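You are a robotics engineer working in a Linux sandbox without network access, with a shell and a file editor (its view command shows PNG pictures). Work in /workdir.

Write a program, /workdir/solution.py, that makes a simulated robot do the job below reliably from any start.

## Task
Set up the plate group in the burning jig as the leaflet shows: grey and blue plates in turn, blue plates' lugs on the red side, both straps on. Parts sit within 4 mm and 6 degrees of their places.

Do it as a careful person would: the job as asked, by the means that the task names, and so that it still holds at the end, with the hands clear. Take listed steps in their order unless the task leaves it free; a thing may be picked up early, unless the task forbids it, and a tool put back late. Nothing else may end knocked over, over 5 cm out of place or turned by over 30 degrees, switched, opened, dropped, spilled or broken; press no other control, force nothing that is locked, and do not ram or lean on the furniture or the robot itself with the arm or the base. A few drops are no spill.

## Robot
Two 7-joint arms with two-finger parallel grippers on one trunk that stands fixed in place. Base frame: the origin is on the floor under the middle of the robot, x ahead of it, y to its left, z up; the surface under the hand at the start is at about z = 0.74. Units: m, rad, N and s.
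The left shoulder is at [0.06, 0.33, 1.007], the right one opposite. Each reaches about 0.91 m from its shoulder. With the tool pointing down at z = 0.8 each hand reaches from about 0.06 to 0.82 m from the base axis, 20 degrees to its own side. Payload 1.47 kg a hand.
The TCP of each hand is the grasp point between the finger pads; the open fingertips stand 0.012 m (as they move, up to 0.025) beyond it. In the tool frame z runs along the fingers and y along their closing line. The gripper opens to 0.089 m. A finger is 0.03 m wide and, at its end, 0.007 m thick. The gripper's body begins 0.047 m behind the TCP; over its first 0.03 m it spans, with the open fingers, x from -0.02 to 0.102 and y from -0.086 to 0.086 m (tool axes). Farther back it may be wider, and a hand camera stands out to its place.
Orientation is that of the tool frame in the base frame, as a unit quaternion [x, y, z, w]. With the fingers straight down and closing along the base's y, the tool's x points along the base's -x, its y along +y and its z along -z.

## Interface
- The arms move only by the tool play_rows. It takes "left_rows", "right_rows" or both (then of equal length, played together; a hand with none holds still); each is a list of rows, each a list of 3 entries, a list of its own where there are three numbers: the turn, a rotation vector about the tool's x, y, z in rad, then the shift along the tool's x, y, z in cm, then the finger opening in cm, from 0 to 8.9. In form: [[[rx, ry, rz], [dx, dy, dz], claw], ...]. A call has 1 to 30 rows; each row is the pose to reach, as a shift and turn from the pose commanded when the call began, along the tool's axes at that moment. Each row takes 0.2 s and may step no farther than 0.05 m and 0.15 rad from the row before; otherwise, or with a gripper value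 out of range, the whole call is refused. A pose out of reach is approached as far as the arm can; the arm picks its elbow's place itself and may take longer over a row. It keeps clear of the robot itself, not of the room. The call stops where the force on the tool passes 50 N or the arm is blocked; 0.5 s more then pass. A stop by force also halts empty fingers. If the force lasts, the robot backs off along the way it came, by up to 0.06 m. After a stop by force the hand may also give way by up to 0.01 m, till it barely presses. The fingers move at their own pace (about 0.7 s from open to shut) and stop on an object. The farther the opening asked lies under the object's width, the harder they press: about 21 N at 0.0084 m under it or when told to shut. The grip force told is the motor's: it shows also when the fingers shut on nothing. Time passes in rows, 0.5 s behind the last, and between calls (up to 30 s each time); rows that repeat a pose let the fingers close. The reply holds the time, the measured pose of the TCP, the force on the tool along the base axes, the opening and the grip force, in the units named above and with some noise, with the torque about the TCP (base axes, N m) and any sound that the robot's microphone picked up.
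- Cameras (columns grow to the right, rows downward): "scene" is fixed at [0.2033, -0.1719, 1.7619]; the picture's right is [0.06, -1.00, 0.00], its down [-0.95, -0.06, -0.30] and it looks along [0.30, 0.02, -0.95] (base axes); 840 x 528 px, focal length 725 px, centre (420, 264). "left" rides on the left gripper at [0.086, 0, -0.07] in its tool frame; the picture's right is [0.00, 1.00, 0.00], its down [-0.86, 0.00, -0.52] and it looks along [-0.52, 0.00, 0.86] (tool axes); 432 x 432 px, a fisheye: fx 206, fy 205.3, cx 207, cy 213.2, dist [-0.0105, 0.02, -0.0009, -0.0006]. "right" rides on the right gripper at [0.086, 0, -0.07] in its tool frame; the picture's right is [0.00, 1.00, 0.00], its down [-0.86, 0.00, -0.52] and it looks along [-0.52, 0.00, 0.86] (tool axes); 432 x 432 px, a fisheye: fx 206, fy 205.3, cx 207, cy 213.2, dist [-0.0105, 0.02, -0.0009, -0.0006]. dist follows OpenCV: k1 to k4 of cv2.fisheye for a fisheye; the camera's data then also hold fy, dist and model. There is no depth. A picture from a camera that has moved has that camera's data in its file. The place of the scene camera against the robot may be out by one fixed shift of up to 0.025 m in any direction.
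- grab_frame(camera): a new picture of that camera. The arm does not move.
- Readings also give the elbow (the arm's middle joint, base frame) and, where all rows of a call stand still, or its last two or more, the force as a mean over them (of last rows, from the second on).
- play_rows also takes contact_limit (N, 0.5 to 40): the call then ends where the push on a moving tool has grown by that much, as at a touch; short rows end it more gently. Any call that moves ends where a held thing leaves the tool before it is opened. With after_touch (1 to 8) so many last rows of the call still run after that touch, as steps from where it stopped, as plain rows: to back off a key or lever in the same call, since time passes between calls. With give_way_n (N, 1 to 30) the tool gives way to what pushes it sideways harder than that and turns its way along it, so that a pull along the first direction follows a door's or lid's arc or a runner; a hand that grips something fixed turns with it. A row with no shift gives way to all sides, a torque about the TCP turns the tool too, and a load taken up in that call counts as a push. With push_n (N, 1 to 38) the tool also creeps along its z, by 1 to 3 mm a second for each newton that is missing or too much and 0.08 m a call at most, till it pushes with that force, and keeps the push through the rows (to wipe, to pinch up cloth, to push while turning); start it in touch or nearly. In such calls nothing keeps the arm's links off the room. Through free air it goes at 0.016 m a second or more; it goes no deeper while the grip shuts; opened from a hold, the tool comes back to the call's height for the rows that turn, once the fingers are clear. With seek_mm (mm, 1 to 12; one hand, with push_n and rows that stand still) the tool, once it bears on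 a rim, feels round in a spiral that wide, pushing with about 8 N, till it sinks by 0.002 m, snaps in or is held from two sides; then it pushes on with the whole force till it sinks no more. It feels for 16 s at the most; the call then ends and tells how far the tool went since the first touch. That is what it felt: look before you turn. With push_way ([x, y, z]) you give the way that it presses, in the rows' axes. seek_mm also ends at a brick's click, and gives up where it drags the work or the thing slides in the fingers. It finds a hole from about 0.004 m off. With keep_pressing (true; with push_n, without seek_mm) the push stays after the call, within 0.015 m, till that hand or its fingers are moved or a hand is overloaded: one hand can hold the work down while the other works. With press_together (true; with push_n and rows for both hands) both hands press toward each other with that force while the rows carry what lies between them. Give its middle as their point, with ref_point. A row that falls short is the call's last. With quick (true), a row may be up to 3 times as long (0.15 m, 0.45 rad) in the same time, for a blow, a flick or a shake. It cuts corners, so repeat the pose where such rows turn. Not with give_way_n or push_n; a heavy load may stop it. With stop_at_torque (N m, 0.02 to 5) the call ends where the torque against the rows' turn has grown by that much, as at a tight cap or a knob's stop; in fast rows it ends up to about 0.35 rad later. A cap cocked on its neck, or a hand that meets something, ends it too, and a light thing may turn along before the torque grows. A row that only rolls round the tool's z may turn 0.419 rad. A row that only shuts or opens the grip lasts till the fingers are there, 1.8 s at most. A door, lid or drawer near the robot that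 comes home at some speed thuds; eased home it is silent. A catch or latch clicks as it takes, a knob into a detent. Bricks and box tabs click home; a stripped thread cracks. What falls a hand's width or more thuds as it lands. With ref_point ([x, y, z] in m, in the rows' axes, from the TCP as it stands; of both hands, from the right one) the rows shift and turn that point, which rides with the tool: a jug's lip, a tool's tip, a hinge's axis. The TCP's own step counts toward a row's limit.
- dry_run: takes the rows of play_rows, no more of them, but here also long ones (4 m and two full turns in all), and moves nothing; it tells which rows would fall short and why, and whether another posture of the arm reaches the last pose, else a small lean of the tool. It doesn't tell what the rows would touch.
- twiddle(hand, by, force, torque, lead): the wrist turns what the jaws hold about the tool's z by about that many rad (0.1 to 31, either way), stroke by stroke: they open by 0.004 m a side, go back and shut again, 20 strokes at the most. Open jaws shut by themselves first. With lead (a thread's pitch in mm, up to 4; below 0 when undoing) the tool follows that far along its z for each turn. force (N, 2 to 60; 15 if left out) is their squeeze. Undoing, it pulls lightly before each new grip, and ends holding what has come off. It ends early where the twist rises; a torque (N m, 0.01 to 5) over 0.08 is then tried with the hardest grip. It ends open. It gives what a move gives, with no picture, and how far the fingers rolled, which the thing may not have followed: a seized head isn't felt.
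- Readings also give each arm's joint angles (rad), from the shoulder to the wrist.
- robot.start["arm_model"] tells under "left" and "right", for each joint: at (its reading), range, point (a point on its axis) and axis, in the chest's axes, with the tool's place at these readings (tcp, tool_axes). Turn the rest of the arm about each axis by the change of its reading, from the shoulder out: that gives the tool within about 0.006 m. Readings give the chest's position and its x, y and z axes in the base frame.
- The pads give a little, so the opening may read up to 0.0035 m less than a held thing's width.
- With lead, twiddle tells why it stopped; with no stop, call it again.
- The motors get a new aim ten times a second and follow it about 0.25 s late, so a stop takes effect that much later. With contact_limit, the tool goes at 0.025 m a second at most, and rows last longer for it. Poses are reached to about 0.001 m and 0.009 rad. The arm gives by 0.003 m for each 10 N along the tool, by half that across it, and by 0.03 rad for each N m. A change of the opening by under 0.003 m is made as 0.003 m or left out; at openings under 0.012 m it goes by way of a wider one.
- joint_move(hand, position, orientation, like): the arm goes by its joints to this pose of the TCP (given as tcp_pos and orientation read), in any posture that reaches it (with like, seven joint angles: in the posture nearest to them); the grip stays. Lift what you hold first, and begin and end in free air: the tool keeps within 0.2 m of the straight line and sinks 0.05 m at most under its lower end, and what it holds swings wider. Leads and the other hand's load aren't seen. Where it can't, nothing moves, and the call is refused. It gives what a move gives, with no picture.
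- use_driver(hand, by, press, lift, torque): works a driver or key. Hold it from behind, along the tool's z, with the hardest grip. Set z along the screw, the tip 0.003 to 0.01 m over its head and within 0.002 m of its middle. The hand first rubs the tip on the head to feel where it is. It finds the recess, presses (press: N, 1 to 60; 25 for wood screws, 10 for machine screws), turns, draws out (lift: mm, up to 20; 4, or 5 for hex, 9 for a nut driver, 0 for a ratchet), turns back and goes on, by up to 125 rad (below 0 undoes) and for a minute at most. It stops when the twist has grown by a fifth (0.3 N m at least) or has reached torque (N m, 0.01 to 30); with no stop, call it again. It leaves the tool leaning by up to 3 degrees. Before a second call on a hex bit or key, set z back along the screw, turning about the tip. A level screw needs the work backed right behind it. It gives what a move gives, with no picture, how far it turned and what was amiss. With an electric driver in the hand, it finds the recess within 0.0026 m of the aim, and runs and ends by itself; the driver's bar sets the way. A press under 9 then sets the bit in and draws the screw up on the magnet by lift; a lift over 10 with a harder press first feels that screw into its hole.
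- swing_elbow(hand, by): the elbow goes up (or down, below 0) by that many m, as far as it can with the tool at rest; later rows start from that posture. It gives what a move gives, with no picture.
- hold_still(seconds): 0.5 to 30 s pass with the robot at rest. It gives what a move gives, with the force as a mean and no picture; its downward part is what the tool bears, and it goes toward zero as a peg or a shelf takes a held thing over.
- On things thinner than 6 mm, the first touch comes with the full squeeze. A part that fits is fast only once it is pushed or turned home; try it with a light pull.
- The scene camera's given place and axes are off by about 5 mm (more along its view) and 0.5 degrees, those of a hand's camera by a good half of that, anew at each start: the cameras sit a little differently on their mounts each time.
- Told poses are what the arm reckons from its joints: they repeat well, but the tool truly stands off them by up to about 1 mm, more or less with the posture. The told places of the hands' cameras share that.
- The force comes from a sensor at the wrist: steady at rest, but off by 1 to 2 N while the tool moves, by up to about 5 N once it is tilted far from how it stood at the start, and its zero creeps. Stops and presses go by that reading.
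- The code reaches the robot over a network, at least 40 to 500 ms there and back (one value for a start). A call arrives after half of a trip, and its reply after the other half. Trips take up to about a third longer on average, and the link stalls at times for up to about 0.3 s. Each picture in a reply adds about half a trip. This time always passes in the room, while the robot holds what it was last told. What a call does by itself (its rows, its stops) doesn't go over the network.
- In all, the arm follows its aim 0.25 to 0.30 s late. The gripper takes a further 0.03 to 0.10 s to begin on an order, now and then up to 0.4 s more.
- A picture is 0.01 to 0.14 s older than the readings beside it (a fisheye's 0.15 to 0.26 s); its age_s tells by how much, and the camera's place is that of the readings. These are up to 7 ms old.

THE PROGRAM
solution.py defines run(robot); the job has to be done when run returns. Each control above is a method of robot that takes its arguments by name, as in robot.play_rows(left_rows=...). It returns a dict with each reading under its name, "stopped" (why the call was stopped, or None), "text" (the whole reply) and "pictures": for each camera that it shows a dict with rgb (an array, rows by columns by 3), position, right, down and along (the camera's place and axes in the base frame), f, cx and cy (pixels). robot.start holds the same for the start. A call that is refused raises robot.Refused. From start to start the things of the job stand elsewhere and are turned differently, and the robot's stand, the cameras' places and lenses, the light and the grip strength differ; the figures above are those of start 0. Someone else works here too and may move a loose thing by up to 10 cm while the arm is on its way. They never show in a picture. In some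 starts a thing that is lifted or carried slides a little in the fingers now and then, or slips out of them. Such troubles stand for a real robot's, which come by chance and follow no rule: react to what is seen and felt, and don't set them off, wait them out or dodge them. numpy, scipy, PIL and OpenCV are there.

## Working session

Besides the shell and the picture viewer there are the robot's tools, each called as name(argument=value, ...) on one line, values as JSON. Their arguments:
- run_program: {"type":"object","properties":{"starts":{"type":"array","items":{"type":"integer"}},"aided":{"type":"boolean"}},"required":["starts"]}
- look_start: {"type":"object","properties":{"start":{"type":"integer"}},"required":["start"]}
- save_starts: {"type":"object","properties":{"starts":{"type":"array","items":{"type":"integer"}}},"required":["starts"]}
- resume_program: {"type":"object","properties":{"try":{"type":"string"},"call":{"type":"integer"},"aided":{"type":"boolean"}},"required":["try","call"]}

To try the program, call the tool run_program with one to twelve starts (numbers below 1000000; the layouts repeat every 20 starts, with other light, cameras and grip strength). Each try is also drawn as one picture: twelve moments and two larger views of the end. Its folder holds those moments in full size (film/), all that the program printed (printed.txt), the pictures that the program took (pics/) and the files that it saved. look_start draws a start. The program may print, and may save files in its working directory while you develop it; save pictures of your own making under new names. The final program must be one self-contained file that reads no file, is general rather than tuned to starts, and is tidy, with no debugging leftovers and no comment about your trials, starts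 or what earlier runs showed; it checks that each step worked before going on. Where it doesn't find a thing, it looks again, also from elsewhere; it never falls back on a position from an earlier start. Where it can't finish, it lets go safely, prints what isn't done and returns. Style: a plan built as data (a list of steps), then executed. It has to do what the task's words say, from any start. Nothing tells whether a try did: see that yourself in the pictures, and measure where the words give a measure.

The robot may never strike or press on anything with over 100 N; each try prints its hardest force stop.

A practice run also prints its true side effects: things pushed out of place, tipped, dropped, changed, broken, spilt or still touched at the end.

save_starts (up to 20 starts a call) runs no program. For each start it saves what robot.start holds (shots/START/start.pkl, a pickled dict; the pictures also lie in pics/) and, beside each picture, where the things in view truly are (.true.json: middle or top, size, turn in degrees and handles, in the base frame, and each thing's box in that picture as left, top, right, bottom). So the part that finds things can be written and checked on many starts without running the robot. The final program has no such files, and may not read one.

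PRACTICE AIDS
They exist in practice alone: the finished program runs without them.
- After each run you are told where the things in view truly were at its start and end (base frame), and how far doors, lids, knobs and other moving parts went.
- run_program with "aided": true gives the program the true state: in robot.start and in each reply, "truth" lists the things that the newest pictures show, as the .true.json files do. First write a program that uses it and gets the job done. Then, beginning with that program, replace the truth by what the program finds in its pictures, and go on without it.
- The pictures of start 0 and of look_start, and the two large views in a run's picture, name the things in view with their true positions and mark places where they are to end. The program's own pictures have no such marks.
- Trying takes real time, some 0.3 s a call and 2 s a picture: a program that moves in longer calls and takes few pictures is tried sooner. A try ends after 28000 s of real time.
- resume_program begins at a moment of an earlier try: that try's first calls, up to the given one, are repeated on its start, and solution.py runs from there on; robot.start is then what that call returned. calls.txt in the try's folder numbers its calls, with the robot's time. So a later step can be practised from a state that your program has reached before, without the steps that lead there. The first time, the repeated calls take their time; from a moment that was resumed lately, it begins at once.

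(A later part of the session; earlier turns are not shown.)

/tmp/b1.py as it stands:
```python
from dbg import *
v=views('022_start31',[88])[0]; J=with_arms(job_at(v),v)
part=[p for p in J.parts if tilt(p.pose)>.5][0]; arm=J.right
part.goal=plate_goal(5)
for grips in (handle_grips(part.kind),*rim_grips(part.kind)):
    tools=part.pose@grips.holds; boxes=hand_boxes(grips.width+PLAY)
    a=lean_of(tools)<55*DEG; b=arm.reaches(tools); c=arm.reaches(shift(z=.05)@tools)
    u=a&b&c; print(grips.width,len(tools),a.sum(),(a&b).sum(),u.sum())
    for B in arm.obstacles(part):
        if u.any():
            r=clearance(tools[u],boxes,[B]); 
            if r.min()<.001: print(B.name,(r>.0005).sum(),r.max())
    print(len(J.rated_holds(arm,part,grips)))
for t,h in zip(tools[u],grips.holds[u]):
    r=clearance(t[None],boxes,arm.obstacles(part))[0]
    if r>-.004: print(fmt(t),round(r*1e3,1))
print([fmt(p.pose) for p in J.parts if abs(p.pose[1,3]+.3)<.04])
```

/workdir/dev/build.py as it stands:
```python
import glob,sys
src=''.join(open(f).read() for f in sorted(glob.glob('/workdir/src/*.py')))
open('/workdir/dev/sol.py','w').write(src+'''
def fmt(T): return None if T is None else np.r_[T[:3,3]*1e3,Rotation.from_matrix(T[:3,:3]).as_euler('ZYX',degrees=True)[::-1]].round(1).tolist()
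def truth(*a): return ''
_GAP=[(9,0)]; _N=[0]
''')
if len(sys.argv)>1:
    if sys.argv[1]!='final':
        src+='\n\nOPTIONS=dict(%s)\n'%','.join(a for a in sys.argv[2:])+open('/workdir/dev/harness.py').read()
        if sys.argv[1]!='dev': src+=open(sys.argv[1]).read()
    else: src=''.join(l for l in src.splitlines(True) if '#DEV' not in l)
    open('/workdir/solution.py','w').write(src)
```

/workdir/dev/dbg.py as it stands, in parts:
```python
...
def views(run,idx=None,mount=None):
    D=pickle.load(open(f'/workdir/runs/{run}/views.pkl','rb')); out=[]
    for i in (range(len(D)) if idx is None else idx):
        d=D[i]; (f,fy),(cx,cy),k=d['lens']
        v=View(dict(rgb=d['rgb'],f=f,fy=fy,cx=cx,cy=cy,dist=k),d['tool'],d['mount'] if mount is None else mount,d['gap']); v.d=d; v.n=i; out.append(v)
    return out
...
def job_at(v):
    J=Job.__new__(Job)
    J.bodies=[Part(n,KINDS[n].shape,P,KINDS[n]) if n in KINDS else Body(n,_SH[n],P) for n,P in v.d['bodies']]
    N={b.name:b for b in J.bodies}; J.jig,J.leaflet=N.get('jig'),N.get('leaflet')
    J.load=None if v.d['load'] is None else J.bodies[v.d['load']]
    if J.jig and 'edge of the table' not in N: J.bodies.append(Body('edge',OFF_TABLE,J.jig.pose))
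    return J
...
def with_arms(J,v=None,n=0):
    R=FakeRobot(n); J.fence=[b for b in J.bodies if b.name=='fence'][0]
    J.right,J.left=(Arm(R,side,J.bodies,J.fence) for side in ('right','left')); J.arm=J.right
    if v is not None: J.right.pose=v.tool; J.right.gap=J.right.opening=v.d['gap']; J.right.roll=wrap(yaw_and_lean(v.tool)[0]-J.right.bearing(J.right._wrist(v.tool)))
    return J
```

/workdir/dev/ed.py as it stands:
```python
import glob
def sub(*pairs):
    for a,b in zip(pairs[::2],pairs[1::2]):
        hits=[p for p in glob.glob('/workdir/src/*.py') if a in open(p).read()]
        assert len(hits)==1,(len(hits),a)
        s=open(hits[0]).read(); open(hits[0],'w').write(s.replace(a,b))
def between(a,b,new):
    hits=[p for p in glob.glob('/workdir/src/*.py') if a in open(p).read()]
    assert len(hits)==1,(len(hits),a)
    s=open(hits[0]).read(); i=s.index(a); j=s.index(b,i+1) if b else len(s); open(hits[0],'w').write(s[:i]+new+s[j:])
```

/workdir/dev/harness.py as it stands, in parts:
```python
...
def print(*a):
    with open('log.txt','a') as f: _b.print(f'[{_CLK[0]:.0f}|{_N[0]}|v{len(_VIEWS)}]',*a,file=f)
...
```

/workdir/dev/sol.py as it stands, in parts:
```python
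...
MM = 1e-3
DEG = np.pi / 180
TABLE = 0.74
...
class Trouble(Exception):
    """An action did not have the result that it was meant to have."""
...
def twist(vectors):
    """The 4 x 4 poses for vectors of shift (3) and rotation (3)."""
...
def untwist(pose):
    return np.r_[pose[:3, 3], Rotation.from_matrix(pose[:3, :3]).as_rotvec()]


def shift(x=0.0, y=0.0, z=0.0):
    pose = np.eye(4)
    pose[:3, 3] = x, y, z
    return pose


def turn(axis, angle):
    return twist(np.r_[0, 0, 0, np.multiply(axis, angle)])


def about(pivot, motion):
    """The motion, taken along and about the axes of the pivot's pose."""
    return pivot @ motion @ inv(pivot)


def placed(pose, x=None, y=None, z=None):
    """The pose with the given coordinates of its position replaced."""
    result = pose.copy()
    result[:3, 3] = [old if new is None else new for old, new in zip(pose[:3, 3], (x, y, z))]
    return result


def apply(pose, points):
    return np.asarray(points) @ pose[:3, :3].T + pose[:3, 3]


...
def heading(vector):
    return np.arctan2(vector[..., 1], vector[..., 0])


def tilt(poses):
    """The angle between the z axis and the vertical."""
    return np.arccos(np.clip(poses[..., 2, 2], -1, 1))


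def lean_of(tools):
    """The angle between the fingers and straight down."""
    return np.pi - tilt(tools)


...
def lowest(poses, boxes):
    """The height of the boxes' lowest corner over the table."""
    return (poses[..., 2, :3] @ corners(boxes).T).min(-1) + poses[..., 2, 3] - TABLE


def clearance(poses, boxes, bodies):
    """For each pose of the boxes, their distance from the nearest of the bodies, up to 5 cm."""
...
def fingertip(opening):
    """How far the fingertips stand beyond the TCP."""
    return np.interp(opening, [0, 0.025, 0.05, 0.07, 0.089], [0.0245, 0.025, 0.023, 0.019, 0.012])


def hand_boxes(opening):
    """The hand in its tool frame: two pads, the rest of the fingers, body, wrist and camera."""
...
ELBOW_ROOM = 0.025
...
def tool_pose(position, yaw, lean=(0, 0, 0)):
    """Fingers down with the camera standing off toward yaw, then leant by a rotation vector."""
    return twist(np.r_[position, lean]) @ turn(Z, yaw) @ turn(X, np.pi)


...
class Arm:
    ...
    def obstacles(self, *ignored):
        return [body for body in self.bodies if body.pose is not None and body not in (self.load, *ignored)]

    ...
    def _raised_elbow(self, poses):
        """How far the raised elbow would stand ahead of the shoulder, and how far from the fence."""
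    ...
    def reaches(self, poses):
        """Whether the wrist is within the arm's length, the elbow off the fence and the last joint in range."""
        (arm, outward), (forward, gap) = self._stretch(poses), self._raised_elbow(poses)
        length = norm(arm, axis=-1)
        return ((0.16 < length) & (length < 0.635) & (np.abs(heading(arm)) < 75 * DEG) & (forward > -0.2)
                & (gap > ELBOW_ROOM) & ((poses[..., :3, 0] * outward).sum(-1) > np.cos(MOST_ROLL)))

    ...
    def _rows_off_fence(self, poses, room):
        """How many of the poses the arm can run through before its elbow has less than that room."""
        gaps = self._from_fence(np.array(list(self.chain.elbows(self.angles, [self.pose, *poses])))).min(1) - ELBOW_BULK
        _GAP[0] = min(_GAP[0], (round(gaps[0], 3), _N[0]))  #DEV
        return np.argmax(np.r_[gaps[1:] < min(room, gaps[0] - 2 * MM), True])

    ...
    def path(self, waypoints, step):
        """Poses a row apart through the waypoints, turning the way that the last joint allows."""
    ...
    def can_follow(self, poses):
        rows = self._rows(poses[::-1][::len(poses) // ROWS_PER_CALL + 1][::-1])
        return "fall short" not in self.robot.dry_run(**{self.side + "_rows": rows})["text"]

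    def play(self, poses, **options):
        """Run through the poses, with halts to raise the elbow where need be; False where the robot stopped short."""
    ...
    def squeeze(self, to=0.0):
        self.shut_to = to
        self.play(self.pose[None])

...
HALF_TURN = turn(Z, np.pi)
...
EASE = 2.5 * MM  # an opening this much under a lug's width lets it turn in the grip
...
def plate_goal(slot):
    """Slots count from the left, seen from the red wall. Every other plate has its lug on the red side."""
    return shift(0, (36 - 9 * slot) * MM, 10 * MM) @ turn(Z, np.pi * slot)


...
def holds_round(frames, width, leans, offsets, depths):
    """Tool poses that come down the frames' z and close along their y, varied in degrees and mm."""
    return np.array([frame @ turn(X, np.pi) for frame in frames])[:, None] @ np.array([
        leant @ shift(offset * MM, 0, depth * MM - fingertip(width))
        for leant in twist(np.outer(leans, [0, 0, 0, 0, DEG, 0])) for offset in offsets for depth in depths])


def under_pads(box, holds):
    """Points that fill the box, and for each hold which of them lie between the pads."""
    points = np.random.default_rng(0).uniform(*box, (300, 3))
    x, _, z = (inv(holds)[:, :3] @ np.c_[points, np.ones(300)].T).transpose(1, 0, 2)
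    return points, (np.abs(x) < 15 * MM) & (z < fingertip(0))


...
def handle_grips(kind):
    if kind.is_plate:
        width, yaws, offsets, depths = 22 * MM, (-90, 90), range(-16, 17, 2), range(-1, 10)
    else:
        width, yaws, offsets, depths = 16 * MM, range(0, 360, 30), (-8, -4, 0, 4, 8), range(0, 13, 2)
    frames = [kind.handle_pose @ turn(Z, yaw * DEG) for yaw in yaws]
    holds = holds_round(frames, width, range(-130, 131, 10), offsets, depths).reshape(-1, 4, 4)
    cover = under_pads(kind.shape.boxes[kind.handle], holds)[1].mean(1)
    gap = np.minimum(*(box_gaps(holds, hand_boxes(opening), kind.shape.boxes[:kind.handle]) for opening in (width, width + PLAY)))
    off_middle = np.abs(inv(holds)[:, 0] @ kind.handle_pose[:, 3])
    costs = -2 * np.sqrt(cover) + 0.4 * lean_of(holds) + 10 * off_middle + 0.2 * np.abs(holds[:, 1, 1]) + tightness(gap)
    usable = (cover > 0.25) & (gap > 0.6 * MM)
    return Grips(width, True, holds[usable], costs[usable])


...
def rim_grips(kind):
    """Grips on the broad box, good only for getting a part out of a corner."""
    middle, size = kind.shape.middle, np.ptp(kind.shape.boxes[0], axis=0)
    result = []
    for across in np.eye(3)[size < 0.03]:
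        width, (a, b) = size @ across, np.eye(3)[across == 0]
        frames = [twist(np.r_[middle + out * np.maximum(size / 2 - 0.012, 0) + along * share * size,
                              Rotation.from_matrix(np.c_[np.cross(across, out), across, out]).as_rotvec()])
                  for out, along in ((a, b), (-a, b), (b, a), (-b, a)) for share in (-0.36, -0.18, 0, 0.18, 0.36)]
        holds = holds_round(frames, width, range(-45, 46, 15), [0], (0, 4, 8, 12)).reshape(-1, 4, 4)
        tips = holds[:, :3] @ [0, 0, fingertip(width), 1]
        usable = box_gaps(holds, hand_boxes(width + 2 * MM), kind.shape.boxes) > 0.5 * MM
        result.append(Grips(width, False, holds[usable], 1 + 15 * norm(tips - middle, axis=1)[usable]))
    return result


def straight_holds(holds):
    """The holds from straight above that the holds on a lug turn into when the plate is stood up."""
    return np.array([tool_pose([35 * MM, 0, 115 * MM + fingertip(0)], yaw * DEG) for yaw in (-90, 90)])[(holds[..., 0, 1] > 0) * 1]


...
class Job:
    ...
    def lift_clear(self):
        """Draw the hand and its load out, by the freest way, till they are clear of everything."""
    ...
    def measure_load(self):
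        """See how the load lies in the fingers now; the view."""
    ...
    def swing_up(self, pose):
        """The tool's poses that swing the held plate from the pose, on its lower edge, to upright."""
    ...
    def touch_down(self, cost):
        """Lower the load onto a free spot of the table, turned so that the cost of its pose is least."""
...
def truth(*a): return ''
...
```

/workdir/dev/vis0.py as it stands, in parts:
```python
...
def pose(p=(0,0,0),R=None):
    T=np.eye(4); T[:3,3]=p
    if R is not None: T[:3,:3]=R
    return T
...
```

```bash
cd /workdir && cat > /tmp/e1.py <<'EOF'
from ed import *
sub('''        holds = holds_round(frames, width, range(-45, 46, 15), [0], (0, 4, 8, 12)).reshape(-1, 4, 4)
''','''        holds = holds_round([*frames, *frames @ HALF_TURN], width, range(-45, 46, 15), [0], (0, 4, 8, 12))
''','holds = holds_round(frames, width, range(-130, 131, 10), offsets, depths).reshape(-1, 4, 4)','holds = holds_round(frames, width, range(-130, 131, 10), offsets, depths)')
between('    return np.array([frame @ turn(X, np.pi) for frame in frames])','def under_pads','''    variants = np.array([turn(X, np.pi) @ turn(Y, lean * DEG) @ shift(offset * MM, 0, depth * MM - fingertip(width))
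                         for lean in leans for offset in offsets for depth in depths])
    return (np.array(frames)[:, None] @ variants).reshape(-1, 4, 4)


''')
EOF
/tmp/py /tmp/e1.py; python dev/build.py;  /tmp/py /tmp/b1.py 2>&1 | grep -v Gimbal | head -12
```

```text
0.022 4051 1358 0 0
0
0.005 1070 288 121 120
jig 119 0.05
blue plate 116 0.02310132732670521
blue plate 117 0.032227152722072064
grey plate 118 0.03995266514832367
grey plate 118 0.025430496955369343
grey plate 86 0.02173936615524412
82
[ 469.5 -339.3  867.4 -178.5  -10.3    5.5] 3.2
[ 470.2 -339.2  863.4 -178.5  -10.3    5.5] 0.9
```

```bash
cd /workdir && cat > /tmp/b2.py <<'EOF'
from dbg import *
for run,idx in (('022_start35',31),('022_start40',33),('022_start38',31)):
    v=views(run,[idx])[0]; J=with_arms(job_at(v),v); arm=J.right
    print(run,J.jig.pose[:2,3])
    for slot in (1,7,8):
        goal=J.jig.pose@plate_goal(slot)
        hold=tool_pose([35*MM,0,139.7*MM],(-90 if slot%2==0 else 90)*DEG)
        out=[]
        for x,z in ((-.21,.045),(-.21,.092),(-.14,.092),(0,.092)):
            t=shift(x,-.015,z)@goal@hold
            out.append((t[:3,3].round(2).tolist(),np.round(arm._raised_elbow(t),3).tolist()))
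        print(slot,out)
EOF
/tmp/py /tmp/b2.py
```

```text
022_start35 [ 0.53 -0.11]
1 [([0.28, -0.1, 0.93], [-0.087, 0.081]), ([0.28, -0.1, 0.98], [-0.1, 0.068]), ([0.35, -0.1, 0.98], [-0.046, 0.107]), ([0.49, -0.1, 0.98], [0.071, 0.196])]
7 [([0.28, -0.15, 0.93], [-0.129, 0.026]), ([0.28, -0.15, 0.98], [-0.139, 0.016]), ([0.35, -0.15, 0.98], [-0.078, 0.063]), ([0.49, -0.15, 0.98], [0.049, 0.162])]
8 [([0.35, -0.16, 0.93], [-0.069, 0.069]), ([0.35, -0.16, 0.98], [-0.083, 0.056]), ([0.42, -0.16, 0.98], [-0.018, 0.107]), ([0.56, -0.16, 0.98], [0.108, 0.204])]
022_start40 [ 0.53 -0.16]
1 [([0.28, -0.15, 0.93], [-0.126, 0.062]), ([0.28, -0.15, 0.98], [-0.136, 0.052]), ([0.35, -0.15, 0.98], [-0.076, 0.099]), ([0.49, -0.15, 0.98], [0.051, 0.197])]
7 [([0.28, -0.2, 0.93], [-0.161, 0.016]), ([0.28, -0.2, 0.98], [-0.169, 0.009]), ([0.35, -0.2, 0.98], [-0.102, 0.064]), ([0.49, -0.2, 0.98], [0.033, 0.169])]
8 [([0.35, -0.21, 0.93], [-0.093, 0.07]), ([0.35, -0.21, 0.98], [-0.105, 0.059]), ([0.42, -0.21, 0.98], [-0.036, 0.114]), ([0.56, -0.21, 0.98], [0.096, 0.213])]
022_start38 [ 0.58 -0.16]
1 [([0.33, -0.15, 0.93], [-0.081, 0.066]), ([0.33, -0.15, 0.98], [-0.094, 0.054]), ([0.4, -0.15, 0.98], [-0.031, 0.104]), ([0.54, -0.15, 0.98], [0.094, 0.2])]
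7 [([0.33, -0.2, 0.93], [-0.11, 0.027]), ([0.33, -0.2, 0.98], [-0.122, 0.016]), ([0.4, -0.2, 0.98], [-0.054, 0.072]), ([0.54, -0.2, 0.98], [0.079, 0.172])]
8 [([0.4, -0.21, 0.93], [-0.043, 0.079]), ([0.4, -0.21, 0.98], [-0.057, 0.067]), ([0.47, -0.21, 0.98], [0.011, 0.119]), ([0.61, -0.21, 0.98], [0.141, 0.214])]
```

```bash
cd /workdir && cat > /tmp/e1.py <<'EOF'
from ed import *
between('    def route(self, goal, via):','    def try_go','''    def _routes(self, goal):
        """Simple routes to the goal as lists of waypoints, the lowest first."""
        for rise in np.arange(0, 0.3, 0.03):
            first, last = (placed(end, z=max(self.pose[2, 3], goal[2, 3]) + rise) for end in (self.pose, goal))
            ramp, back = shift(*0.3 * (last - first)[:3, 3]), shift(x=-0.1)
            for way in ([first, last], [ramp @ first, last], [first, inv(ramp) @ last],
                        [first, back @ first, back @ last, last],
                        [first, placed(first, *last[:3, 3]), last], [first, placed(last, *first[:3, 3]), last]):
                yield [*way, goal]

    def route(self, goal, via):
        """The first route to the goal on which hand, load and elbow keep clear of everything, or None."""
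        ends = np.array([self.pose, goal])
        opening = self.gap if self.load else max(self.gap, self.opening)
        margin = min(15 * MM, self.room(ends, opening).min() - MM)
        elbow_margin = min(ELBOW_ROOM, self._raised_elbow(ends)[1].min()) - 3 * MM

        def is_clear(route):
            poses = self.path(route, 0.04)
            return self.room(self.path(route, 0.01), opening).min() >= margin and (
                self._raised_elbow(poses)[1].min() >= elbow_margin or self._rows_off_fence(poses, ELBOW_ROOM) == len(poses))

        clear = itertools.islice(filter(is_clear, [[*via, goal], *self._routes(goal)]), 4)
        return next((route for route in clear if self.can_follow(self.path(route, 0.05))), None)

''')
between('    def swing_up(self, pose):','    def free_spot','''    def swings(self):
        """Ways to stand the held plate up on its lower edge, as its poses and the holds on it.

        Only a plate that still leans is heavy enough to turn in the grip, so the hand best comes in line with it early.
        """
        part, hold = self.arm.load, inv(self.arm.in_hand)
        points, held = under_pads(part.shape.boxes[part.kind.handle], hold[None])
        pivot = shift(*np.average(points, 0, held[0] + 1e-3))
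        upright = placed(turn(Z, heading(part.pose[:3, 0])), *part.pose[:3, 3])
        shares = np.linspace(0, 1, 29)[1:, None]
        plates = part.pose @ twist(shares * untwist(inv(part.pose) @ upright))
        plates[:, 2, 3] -= lowest(plates, part.shape.boxes)
        rotation = untwist(straight_holds(hold) @ inv(hold)) * [0, 0, 0, 1, 1, 1]
        for haste in (1.6, 1.4, 1.2, 1):
            holds = about(pivot, twist(np.minimum(haste * shares, 1) * rotation)) @ hold
            holds[:, 2, 3] -= shares[:, 0] ** 6 * np.clip(holds[-1, 2, 3] - straight_holds(hold)[2, 3], 2 * MM, 6 * MM)
            yield plates, holds

    def free_swing(self):
        """The first of the swings that there is room for, or None."""
        arm, part = self.arm, self.arm.load
        if apply(part.pose, [0.05 * X, -0.05 * X])[:, 2].max() > TABLE + 8 * MM:
            return None
        for plates, holds in self.swings():
            tools = plates @ holds
            room = clearance(np.concatenate([[arm.pose], tools]), hand_boxes(arm.gap), arm.obstacles())
            if (room.min() >= min(room[0], 4 * MM) and arm.reaches(tools).all()
                    and clearance(plates[4:], part.shape.boxes, arm.obstacles()).min() > 3 * MM and arm.can_follow(tools)):
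                return plates, holds
        return None

    def stand_up(self):
        """Stand the held plate up on its lower edge, with the grip eased so that the lug turns in it."""
        arm, part = self.arm, self.arm.load
        for _ in range(4):
            swing = self.free_swing()
            if swing:
                plates, holds = swing
                arm.squeeze(arm.gap - EASE)
                print("   eased", arm.gap, arm.force, "lean", round(lean_of(plates @ holds).max() / DEG))  #DEV
                arm.play(plates @ holds)
                print("   swung", arm.gap, arm.force, truth(part, plates[-1]))  #DEV
                arm.in_hand = inv(holds[-1])
                arm.squeeze()
            self.lift_clear()
            self.measure_load()
            lean = lean_of(arm.in_hand)
            if lean < 10 * DEG:
                return
            self.touch_down(lambda poses: np.abs(tilt(poses) - max(lean - 35 * DEG, 0)) + 5 * np.abs(poses[:, 2, 0]))
        raise Trouble(f"the {part.name} does not swing up")

''')
EOF
/tmp/py /tmp/e1.py; grep -n -A3 "390|189" runs/022_start31/log.txt | cut -c1-150; sed -n '186,193p' runs/022_start31/calls.txt
```

```text
67:[390|189|v42]    swung 0.022 [-0.6  0.6 15.4] TRUE [0.9 1.  2. ] y-2 t3
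68-[392|190|v42] Trying again: the blue plate does not swing up.
69-[394|191|v42] Letting go where the hand is: the blue plate is caught.
70-[408|202|v45]    seek blue plate [318.8, -312.8, 741.6, -88.9, -0.3, -1.5] [0.83 1.  ] TRUE [ 0.5  0.9 -0.9] y-2 t90
186 379.0 s play_rows
187 383.1 s play_rows
188 384.7 s play_rows
189 390.4 s play_rows
190 392.3 s play_rows
191 393.8 s play_rows
192 395.1 s play_rows
193 396.9 s play_rows
```

```bash
cd /workdir && cat > /tmp/e1.py <<'EOF'
from ed import *
sub('''                arm.play(plates @ holds)
''','''                arm.play(plates @ holds, contact_limit=12)
''','''                arm.in_hand = inv(holds[-1])
                arm.squeeze()
''','''                arm.in_hand = inv(holds[np.abs(plates @ holds - arm.pose).sum((1, 2)).argmin()])
                arm.squeeze()
                arm.play([shift(z=0.01) @ arm.pose])
''')
EOF
/tmp/py /tmp/e1.py; sed -i "s/^def fmt(T): return None if/import warnings; warnings.simplefilter('ignore')\ndef fmt(T): return None if/" dev/harness.py; python dev/build.py dev drop=0.6 'p=(1,0,0)'; cat > dev/sum.sh <<'EOF'
#!/bin/bash
for f in /workdir/runs/$1_start*; do echo == $(basename $f) $(grep -c " take " $f/log.txt) takes; grep -E "Trying|HEARD|Letting|Stopped|CRASH|elbow|DROP|STOP|dragged" $f/log.txt | grep -v "held thing left" | cut -d']' -f2- | sed -e 's/DROP \([a-z]* [a-z]*\).*/DROP \1/' -e 's/np.float64//' -e 's/dragged.*/dragged/'| cut -c1-110 | sort | uniq -c; done
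EOF
chmod +x dev/sum.sh
```

```text
(no output)
```

run_program(starts=[35,40,43,31], aided=true)

```text
start 35: the program ran to its end; ended at 1188 s after 688 calls; force stops 0; side effects: none; picture: runs/023_start35/film.png
truly, at the start (base frame, m): pasted negative plate middle [0.503, 0.165, 0.816], turned 0.0 degrees; pasted negative plate middle [0.503, 0.133, 0.816], turned 0.0 degrees; pasted negative plate middle [0.503, 0.093, 0.816], turned 0.0 degrees; pasted negative plate middle [0.503, 0.057, 0.816], turned 0.0 degrees; pasted negative plate middle [0.503, 0.025, 0.816], turned 0.0 degrees; black-tipped post strap middle [0.655, 0.251, 0.759], turned -53.0 degrees; enveloped positive plate middle [0.503, -0.248, 0.816], turned 0.0 degrees; enveloped positive plate middle [0.503, -0.28, 0.816], turned 0.0 degrees; enveloped positive plate middle [0.503, -0.32, 0.816], turned 0.0 degrees; enveloped positive plate middle [0.503, -0.356, 0.816], turned 0.0 degrees; red-tipped post strap middle [0.538, -0.513, 0.759], turned -172.0 degrees
truly, at the end (base frame, m): pasted negative plate middle [0.529, -0.146, 0.818], turned 0.0 degrees; pasted negative plate middle [0.529, -0.128, 0.818], turned 0.0 degrees; pasted negative plate middle [0.529, -0.11, 0.818], turned 0.0 degrees; pasted negative plate middle [0.529, -0.092, 0.818], turned 0.0 degrees; pasted negative plate middle [0.529, -0.074, 0.818], turned 0.0 degrees; black-tipped post strap middle [0.564, -0.109, 0.897], turned 90.0 degrees; enveloped positive plate middle [0.528, -0.083, 0.818], turned 180.0 degrees; enveloped positive plate middle [0.527, -0.101, 0.818], turned 180.0 degrees; enveloped positive plate middle [0.528, -0.119, 0.818], turned 180.0 degrees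; enveloped positive plate middle [0.528, -0.137, 0.818], turned 180.0 degrees; red-tipped post strap middle [0.494, -0.11, 0.897], turned -90.0 degrees; burnt insert middle [0.5, 0.55, 0.76], turned -90.0 degrees; insert middle [0.494, 0.705, 0.78], turned -90.0 degrees; insert middle [0.556, 0.705, 0.78], turned 90.0 degrees

start 40: the program ran to its end; ended at 1500 s after 920 calls; force stops 0; side effects: none; picture: runs/023_start40/film.png
truly, at the start (base frame, m): pasted negative plate middle [0.503, 0.115, 0.816], turned 0.0 degrees; pasted negative plate middle [0.503, 0.083, 0.816], turned 0.0 degrees; pasted negative plate middle [0.503, 0.043, 0.816], turned 0.0 degrees; pasted negative plate middle [0.503, 0.007, 0.816], turned 0.0 degrees; pasted negative plate middle [0.503, -0.025, 0.816], turned 0.0 degrees; black-tipped post strap middle [0.715, 0.068, 0.759], turned -30.0 degrees; enveloped positive plate middle [0.503, -0.298, 0.816], turned 0.0 degrees; enveloped positive plate middle [0.503, -0.33, 0.816], turned 0.0 degrees; enveloped positive plate middle [0.503, -0.37, 0.816], turned 0.0 degrees; enveloped positive plate middle [0.503, -0.406, 0.816], turned 0.0 degrees; red-tipped post strap middle [0.666, -0.55, 0.759], turned 125.0 degrees
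truly, at the end (base frame, m): pasted negative plate middle [0.529, -0.196, 0.818], turned 0.0 degrees; pasted negative plate middle [0.528, -0.178, 0.818], turned 0.0 degrees; pasted negative plate middle [0.529, -0.16, 0.818], turned 0.0 degrees; pasted negative plate middle [0.529, -0.142, 0.818], turned 0.0 degrees; pasted negative plate middle [0.529, -0.124, 0.818], turned 0.0 degrees; black-tipped post strap middle [0.564, -0.159, 0.897], turned 89.0 degrees; enveloped positive plate middle [0.528, -0.133, 0.818], turned 180.0 degrees; enveloped positive plate middle [0.528, -0.151, 0.818], turned -180.0 degrees; enveloped positive plate middle [0.528, -0.169, 0.818], turned 180.0 degrees; enveloped positive plate middle [0.527, -0.187, 0.818], turned -180.0 degrees; red-tipped post strap middle [0.493, -0.159, 0.897], turned -90.0 degrees; burnt insert middle [0.5, 0.5, 0.76], turned -90.0 degrees

start 43: the program ran to its end; ended at 1560 s after 980 calls; force stops 0; side effects: none; picture: runs/023_start43/film.png
truly, at the start (base frame, m): pasted negative plate middle [0.503, 0.115, 0.816], turned 0.0 degrees; pasted negative plate middle [0.503, 0.083, 0.816], turned 0.0 degrees; pasted negative plate middle [0.503, 0.043, 0.816], turned 0.0 degrees; pasted negative plate middle [0.503, 0.007, 0.816], turned 0.0 degrees; pasted negative plate middle [0.503, -0.025, 0.816], turned 0.0 degrees; black-tipped post strap middle [0.542, 0.227, 0.759], turned 109.0 degrees; enveloped positive plate middle [0.503, -0.298, 0.816], turned 0.0 degrees; enveloped positive plate middle [0.503, -0.33, 0.816], turned 0.0 degrees; enveloped positive plate middle [0.503, -0.37, 0.816], turned 0.0 degrees; enveloped positive plate middle [0.503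, -0.406, 0.816], turned 0.0 degrees; red-tipped post strap middle [0.652, -0.428, 0.759], turned -157.0 degrees
truly, at the end (base frame, m): pasted negative plate middle [0.529, -0.196, 0.818], turned 0.0 degrees; pasted negative plate middle [0.529, -0.178, 0.818], turned 0.0 degrees; pasted negative plate middle [0.529, -0.16, 0.818], turned 0.0 degrees; pasted negative plate middle [0.528, -0.142, 0.818], turned 0.0 degrees; pasted negative plate middle [0.529, -0.125, 0.818], turned 0.0 degrees; black-tipped post strap middle [0.542, 0.227, 0.759], turned 109.0 degrees; enveloped positive plate middle [0.528, -0.133, 0.818], turned 180.0 degrees; enveloped positive plate middle [0.527, -0.151, 0.818], turned 180.0 degrees; enveloped positive plate middle [0.527, -0.169, 0.818], turned 180.0 degrees; enveloped positive plate middle [0.528, -0.187, 0.818], turned 180.0 degrees; red-tipped post strap middle [0.317, -0.186, 0.75], turned 179.0 degrees; burnt insert middle [0.5, 0.5, 0.76], turned -90.0 degrees; insert middle [0.494, 0.655, 0.78], turned -90.0 degrees; insert middle [0.556, 0.655, 0.78], turned 90.0 degrees; insert middle [0.494, 0.73, 0.78], turned -90.0 degrees

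start 31: the program ran to its end; ended at 1302 s after 697 calls; force stops 0; side effects: none; picture: runs/023_start31/film.png
truly, at the start (base frame, m): pasted negative plate middle [0.503, -0.035, 0.816], turned 0.0 degrees; pasted negative plate middle [0.503, -0.067, 0.816], turned 0.0 degrees; pasted negative plate middle [0.503, -0.107, 0.816], turned 0.0 degrees; pasted negative plate middle [0.503, -0.143, 0.816], turned 0.0 degrees; pasted negative plate middle [0.503, -0.175, 0.816], turned 0.0 degrees; black-tipped post strap middle [0.505, 0.048, 0.759], turned 173.0 degrees; enveloped positive plate middle [0.503, -0.448, 0.816], turned 0.0 degrees; enveloped positive plate middle [0.503, -0.48, 0.816], turned 0.0 degrees; enveloped positive plate middle [0.503, -0.52, 0.816], turned 0.0 degrees; enveloped positive plate middle [0.503, -0.556, 0.816], turned 0.0 degrees; red-tipped post strap middle [0.522, -0.634, 0.759], turned 87.0 degrees
truly, at the end (base frame, m): pasted negative plate middle [0.529, -0.346, 0.818], turned 0.0 degrees; pasted negative plate middle [0.529, -0.328, 0.818], turned 0.0 degrees; pasted negative plate middle [0.529, -0.31, 0.818], turned 0.0 degrees; pasted negative plate middle [0.529, -0.292, 0.818], turned 0.0 degrees; pasted negative plate middle [0.528, -0.274, 0.818], turned 0.0 degrees; black-tipped post strap middle [0.563, -0.31, 0.897], turned 91.0 degrees; enveloped positive plate middle [0.527, -0.283, 0.818], turned 180.0 degrees; enveloped positive plate middle [0.528, -0.301, 0.818], turned 180.0 degrees; enveloped positive plate middle [0.528, -0.32, 0.818], turned -180.0 degrees; enveloped positive plate middle [0.528, -0.337, 0.818], turned 180.0 degrees; red-tipped post strap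 middle [0.494, -0.309, 0.897], turned 91.0 degrees; insert middle [0.494, 0.505, 0.78], turned -90.0 degrees; insert middle [0.494, 0.58, 0.78], turned -90.0 degrees; insert middle [0.494, 0.655, 0.78], turned -90.0 degrees; insert middle [0.556, 0.505, 0.78], turned 90.0 degrees; insert middle [0.556, 0.58, 0.78], turned 90.0 degrees
```

```bash
cd /workdir; dev/sum.sh 023; grep -h "swung" runs/023_*/log.txt | awk '{print $NF}' | sort | uniq -c | tr '\n' ' '; echo; sed -n '/STEP put the red/,$p' runs/023_start43/log.txt | grep -v "table at" | cut -c1-170 | head -50
```

```text
== 023_start31 22 takes
      1     dragged
      3  DROP blue plate
      3  DROP grey plate
      1  DROP red strap
      7  Trying again: induced drop.
      2  Trying again: the blue plate slipped out of the fingers.
      1  Trying again: the grey plate slipped out of the fingers.
      1  elbow [(0.186, 336)] [((0.079), 8)] real 1776 cpu 135
== 023_start35 24 takes
      1     dragged
      1     elbow halt 28 28
      2  DROP blue plate
      4  DROP grey plate
      1  DROP red strap
      1  Letting go where the hand is: the grey plate slipped out of the fingers.
      7  Trying again: induced drop.
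      1  Trying again: the grey plate cannot be made out in the fingers.
      1  Trying again: the grey plate slipped out of the fingers.
      1  elbow [(0.136, 495)] [((0.055), 497)] real 1678 cpu 135
== 023_start40 29 takes
      2     dragged
      1     elbow halt 19 19
      1  DROP black strap
      2  DROP blue plate
      4  DROP grey plate
      1  DROP red strap
      2  Letting go where the hand is: the grey plate slipped out of the fingers.
      8  Trying again: induced drop.
      1  Trying again: the fingers missed the grey plate.
      3  Trying again: the grey plate cannot be made out in the fingers.
      2  Trying again: the grey plate slipped out of the fingers.
      1  elbow [(0.153, 127)] [((0.064), 129)] real 2112 cpu 178
== 023_start43 32 takes
      1     HEARD ['heard: thud']
      1     dragged
      1     elbow halt 19 19
      3  DROP blue plate
      3  DROP grey plate
      1  DROP red strap
      1  Letting go where the hand is: the grey plate slipped out of the fingers.
      1  Stopped: the red strap could not be put in its place. Not done: put the red strap on the blue plates' lugs; p
      7  Trying again: induced drop.
      1  Trying again: the grey plate cannot be made out in the fingers.
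      1  Trying again: the grey plate does not swing up.
      3  Trying again: the grey plate slipped out of the fingers.
      1  elbow [(0.193, 980)] [((0.009), 1)] real 2252 cpu 192
      1 t0       2 t1       7 t10       1 t11       2 t12       1 t13       1 t14       3 t15       1 t16       2 t19       2 t2       1 t20       3 t25       1 t4       1 t5       2 t6       1 t7       3 t8       1 t9 
[1063|667|v147] STEP put the red strap on the blue plates' lugs
[1075|676|v150]    examine red strap [651.8, -427.8, 740.0, -0.9, -0.1, 23.3] [0.93 0.95] 3 TRUE [ 0.3 -0.4 -0. ] y-157 t0
[1080|679|v151]    fit red strap [652.2, -427.8, 740.1, -1.2, -0.1, 23.2] [0.96 0.98] 1 TRUE [ 0.  -0.5 -0.1] y-157 t0
[1080|679|v151]    take right 0.016 hold [-0.0, 0.0, 37.8, 180.0, 0.0, 90.0] lean 1
[1084|681|v151]    gap 0.0156 [ 1.2 -0.5 -0.8]
[1088|684|v151] DROP red strap [485.4, -375.0, 794.6, -1.0, -0.6, 0.8]
[1088|684|v151] Trying again: induced drop.
[1101|695|v154]    seek red strap [681.0, -320.6, 774.4, 92.2, 55.2, 166.1] [0.63 0.8 ] TRUE [ -73.2 -170.7  -24. ] y-144 t101
[1116|705|v157]    examine red strap [672.9, -327.7, 787.1, 93.4, 59.4, 166.2] [0.46 0.77] 3 TRUE [ -65.4 -163.5  -36.6] y-144 t101
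[1130|715|v160]    seek red strap [671.9, -326.5, 799.7, -71.9, -53.5, -28.6] [0.63 0.8 ] TRUE [ -63.3 -164.6  -53.2] y-144 t101
[1144|724|v163]    examine red strap [683.5, -326.2, 786.4, -86.2, -56.1, -13.3] [0.42 0.8 ] 3 TRUE [ -73.8 -165.5  -37.2] y-144 t101
[1156|733|v166]    seek red strap [601.7, -457.7, 764.4, 120.5, 7.5, 40.3] [0.58 0.83] TRUE [ 1.6 -2.  -4.9] y-144 t101
[1170|742|v169]    examine red strap [602.5, -456.7, 755.8, 102.1, -0.3, 35.6] [0.87 0.91] 3 TRUE [-0.4 -1.2 -1.8] y-144 t101
[1175|746|v170]    fit red strap [602.2, -456.8, 755.7, 102.4, -0.2, 35.6] [0.89 0.91] 1 TRUE [ 0.  -1.1 -1.6] y-144 t101
[1175|746|v170]    take right 0.016 hold [0.0, 16.0, 26.3, 0.0, 80.0, -90.0] lean 2
[1183|750|v170]    gap 0.0156 [ 0.9  0.1 -0.9]
[1212|767|v173]    examine red strap [317.2, -175.1, 755.7, 101.8, -0.4, -0.4] [0.88 0.89] 3 TRUE [ 0.9  0.7 -1.8] y180 t101
[1220|770|v174]    fit red strap [317.2, -174.6, 755.5, 101.6, -0.1, 0.2] [0.87 0.8 ] 1 TRUE [ 0.7  0.2 -1.6] y180 t101
[1220|770|v174]    take right 0.016 hold [0.0, 16.0, 26.3, 0.0, 80.0, -90.0] lean 2
[1227|774|v174]    gap 0.0156 [ 1.   0.  -0.9]
[1251|790|v177]    examine red strap [318.5, -170.9, 753.8, 99.3, -0.3, -0.3] [0.91 0.9 ] 3 TRUE [ 0.6  0.6 -0.7] y180 t101
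[1258|793|v178]    fit red strap [318.7, -170.9, 753.6, 99.7, -0.1, -0.1] [0.96 0.8 ] 1 TRUE [ 0.4  0.6 -0.4] y180 t101
[1258|793|v178]    take right 0.016 hold [0.0, 16.0, 26.3, 0.0, 80.0, -90.0] lean 0
[1266|797|v178]    gap 0.0151 [ 0.8  0.  -0.8]
[1289|813|v181]    examine red strap [315.7, -168.9, 753.7, 99.6, -0.2, 0.1] [0.92 0.88] 3 TRUE [ 0.2  0.6 -0.5] y-180 t101
[1297|816|v182]    fit red strap [316.1, -168.9, 753.7, 99.4, -0.4, 0.3] [0.97 0.8 ] 1 TRUE [-0.2  0.7 -0.6] y-180 t101
[1297|816|v182]    take right 0.016 hold [0.0, 16.0, 26.3, 0.0, 80.0, -90.0] lean 1
[1304|820|v182]    gap 0.0151 [ 1.2  0.4 -0.8]
[1328|836|v185]    examine red strap [318.2, -168.4, 753.7, 100.0, -0.3, 0.2] [0.93 0.87] 3 TRUE [ 0.7  0.1 -0.4] y-180 t101
[1335|839|v186]    fit red strap [318.4, -168.2, 754.0, 100.7, -0.4, 0.4] [0.9 0.8] 1 TRUE [ 0.4 -0.1 -0.5] y-180 t101
[1335|839|v186]    take right 0.016 hold [0.0, 16.0, 26.3, 0.0, 80.0, -90.0] lean 1
[1343|843|v186]    gap 0.0151 [ 1.5  0.3 -0.3]
[1367|860|v189]    examine red strap [317.6, -171.3, 753.5, 99.8, -0.0, 0.5] [0.92 0.89] 3 TRUE [ 0.2  1.  -0.3] y-179 t101
[1374|863|v190]    fit red strap [318.0, -171.1, 753.5, 99.6, 0.2, 0.4] [0.97 0.8 ] 1 TRUE [-0.1  0.8 -0.3] y-179 t101
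[1374|863|v190]    take right 0.016 hold [0.0, 16.0, 26.3, 0.0, 80.0, -90.0] lean 0
[1382|867|v190]    gap 0.0151 [ 1.   0.2 -0.9]
[1407|884|v193]    examine red strap [315.3, -164.2, 760.7, 111.5, -0.8, 3.2] [0.59 0.89] 3 TRUE [ 1.6 -0.1 -3.7] y-176 t101
[1419|894|v196]    seek red strap [316.2, -163.9, 754.5, 105.1, -1.1, 2.4] [0.73 0.84] TRUE [1.  0.3 0.5] y-176 t101
[1432|904|v199]    examine red strap [315.8, -164.3, 753.2, 99.9, -0.2, 3.6] [0.93 0.87] 3 TRUE [1.  1.  0.1] y-176 t101
[1439|907|v200]    fit red strap [316.2, -164.4, 753.3, 100.6, -0.2, 3.5] [0.95 0.8 ] 1 TRUE [0.7 1.1 0.2] y-176 t101
[1439|907|v200]    take right 0.016 hold [0.0, 16.0, 26.3, 0.0, 80.0, -90.0] lean 1
[1446|911|v200]    gap 0.0151 [ 0.9  0.  -0.9]
[1471|928|v203]    examine red strap [317.1, -165.7, 756.0, 105.0, 0.6, 2.9] [0.76 0.86] 3 TRUE [ 1.   0.1 -1.1] y-177 t101
[1478|931|v204]    fit red strap [317.2, -165.4, 755.8, 104.5, 0.7, 2.8] [0.78 0.84] 1 TRUE [ 1.  -0.3 -1. ] y-177 t101
[1478|931|v204]    take right 0.016 hold [0.0, 18.0, 26.0, 0.0, 80.0, -90.0] lean 5
[1486|935|v204]    gap 0.0156 [ 1.1  0.6 -0.8]
[1510|951|v207]    examine red strap [316.5, -173.8, 753.7, 100.1, -0.3, 0.1] [0.92 0.89] 3 TRUE [ 0.5  0.5 -0.3] y-180 t101
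[1517|954|v208]    fit red strap [316.7, -173.3, 754.0, 99.9, -0.1, 0.0] [0.94 0.8 ] 1 TRUE [ 0.3  0.  -0.7] y-180 t101
[1517|954|v208]    take right 0.016 hold [0.0, 16.0, 26.3, 0.0, 80.0, -90.0] lean 0
[1525|958|v208]    gap 0.0151 [ 0.8  0.1 -0.9]
```

```bash
cd /workdir && for s in 40; do grep -E "eased|swung|in hand|Trying|Letting|take right 0.022 hold \[35.0, -?[12][0-9]|dragged" runs/023_start$s/log.txt | sed -e 's/|v[0-9]*//' | tr -s ' ' | cut -c1-110 | head -75; done
```

```text
[125|69] Trying again: induced drop.
[165|94] dragged [-0.05 0. ] [ 2.8 -0.1 5. ]
[194|116] take right 0.022 hold [35.0, 22.4, 126.0, 0.0, 80.0, -90.0] lean 10
[202|122] eased 0.022 [-0.5 0.1 -0.1] lean 26
[204|123] Trying again: the grey plate slipped out of the fingers.
[233|146] take right 0.022 hold [35.0, 22.4, 126.0, 0.0, 80.0, -90.0] lean 10
[241|150] Trying again: the fingers missed the grey plate.
[275|173] take right 0.022 hold [35.0, 23.3, 125.8, 0.0, -80.0, 90.0] lean 10
[284|179] eased 0.022 [-0.4 0. -0.3] lean 33
[292|180] Trying again: the grey plate slipped out of the fingers.
[321|203] take right 0.022 hold [35.0, 22.4, 126.0, 0.0, -80.0, 90.0] lean 10
[329|209] eased 0.022 [-0.7 0.1 0.1] lean 33
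[337|210] swung 0.022 [ 1. -0.9 2.8] TRUE [-11.3 8.4 -6. ] y54 t25
[340|214] Trying again: the grey plate cannot be made out in the fingers.
[346|218] Letting go where the hand is: the grey plate slipped out of the fingers.
[376|241] take right 0.022 hold [35.0, -21.9, 129.8, 0.0, 90.0, 90.0] lean 1
[384|247] eased 0.022 [-0.8 0.6 0.4] lean 33
[392|248] swung 0.022 [-2.9 0.9 6.8] TRUE [ 0.2 -1. -1. ] y21 t8
[396|252] in hand [1.0, -8.9, -1.3, -6.0, -0.4, 0.2]
[402|258] in hand [1.3, 0.5, -2.0, -0.7, -0.7, -0.6]
[430|272] Trying again: induced drop.
[482|306] in hand [1.6, -1.9, -0.9, -0.6, -0.5, 0.1]
[506|320] Trying again: induced drop.
[598|381] take right 0.022 hold [35.0, 22.4, 126.0, 0.0, -80.0, 90.0] lean 10
[606|387] eased 0.022 [-0.4 0.3 0.4] lean 32
[614|388] swung 0.022 [0.6 0.5 1.1] TRUE [-12.5 6.1 -6. ] y65 t25
[617|392] Trying again: the grey plate cannot be made out in the fingers.
[624|396] Letting go where the hand is: the grey plate slipped out of the fingers.
[655|419] take right 0.022 hold [35.0, -21.9, 129.8, 0.0, 90.0, 90.0] lean 1
[664|425] eased 0.022 [-0.6 0.1 0.1] lean 33
[672|426] swung 0.022 [-1.4 1.8 5.6] TRUE [ 4.3 -4.1 -2. ] y32 t15
[676|430] in hand [1.5, -13.6, 0.2, -6.7, -1.0, -0.8]
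[682|436] in hand [1.7, -9.0, -1.8, -5.8, -0.9, -1.0]
[690|442] in hand [1.0, 1.0, -3.2, -1.2, -0.5, 0.6]
[724|456] Trying again: induced drop.
[803|502] take right 0.022 hold [35.0, -21.9, 129.8, 0.0, -90.0, -90.0] lean 1
[811|508] eased 0.022 [-0.5 0.1 0.2] lean 33
[819|509] swung 0.022 [-2.6 -0.9 6.5] TRUE [ 6. 0.4 -2. ] y75 t14
[822|513] in hand [0.8, -25.8, -5.0, -14.5, -0.1, -0.8]
[831|518] eased 0.022 [-0.9 0.2 0.1] lean 9
[837|519] swung 0.022 [-1.7 1. 5.9] TRUE [-1.1 -4.9 -1. ] y-1 t8
[841|523] in hand [1.4, -11.2, -1.7, -4.6, -0.8, 0.1]
[852|530] in hand [-0.7, 1.2, 2.1, -0.1, 0.3, -0.7]
[878|544] Trying again: induced drop.
[908|567] take right 0.022 hold [35.0, 21.9, 129.8, 0.0, -90.0, 90.0] lean 1
[917|573] eased 0.022 [-0.6 0.1 0.4] lean 33
[925|574] swung 0.022 [ 0. -2.2 6.1] TRUE [-1.3 11.4 -4. ] y10 t19
[928|578] in hand [3.2, 80.2, 17.0, 40.9, -2.8, 0.9]
[936|583] eased 0.022 [-0.4 -0.4 -1.5] lean 28
[942|584] swung 0.022 [-2.1 0.2 6.9] TRUE [ 1.7 -7.8 0. ] y2 t4
[945|588] in hand [1.8, -10.8, -3.0, -2.8, -0.8, 0.4]
[951|594] in hand [0.6, -0.6, -0.4, -0.5, -0.1, 0.4]
[988|612] in hand [0.9, -1.2, -1.5, -0.3, -0.2, 0.3]
[1015|626] Trying again: induced drop.
[1056|650] dragged [-0.05 0. ] [ 0.7 -0.1 7.4]
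[1091|673] take right 0.022 hold [35.0, 21.9, 129.8, 0.0, -90.0, 90.0] lean 1
[1100|679] eased 0.022 [-0.9 0.1 0.4] lean 33
[1108|680] swung 0.022 [ 0.5 -2. 5.6] TRUE [-8.1 11.4 -3. ] y42 t19
[1111|684] Trying again: the grey plate cannot be made out in the fingers.
[1150|711] take right 0.022 hold [35.0, -21.9, 129.8, 0.0, 90.0, 90.0] lean 0
[1159|717] eased 0.022 [-0.4 0.3 -0.2] lean 33
[1167|718] swung 0.022 [-2.2 2.5 6.4] TRUE [ 0.8 -6.5 -2. ] y0 t15
[1171|722] in hand [1.8, -23.2, -2.4, -13.4, -1.0, -0.4]
[1178|727] eased 0.022 [-0.4 0.4 -0.4] lean 9
[1185|728] swung 0.022 [-2.5 0.5 7.1] TRUE [ 0.4 -0.1 0. ] y-1 t2
[1188|732] in hand [1.1, -0.7, -3.3, -0.7, -0.4, 0.2]
[1194|738] in hand [1.0, -1.4, -0.0, -0.7, -0.5, -0.7]
[1230|756] in hand [1.0, -3.9, -0.9, -2.0, -0.3, 0.1]
[1261|773] in hand [1.9, 2.5, -0.4, 1.1, -1.0, -0.3]
[1305|797] Trying again: induced drop.
[1353|829] in hand [0.4, 0.3, 0.2, -0.0, 0.1, -0.3]
[1437|876] Trying again: induced drop.
[1480|907] in hand [0.2, -0.6, -0.5, -0.8, -0.8, 0.5]
```

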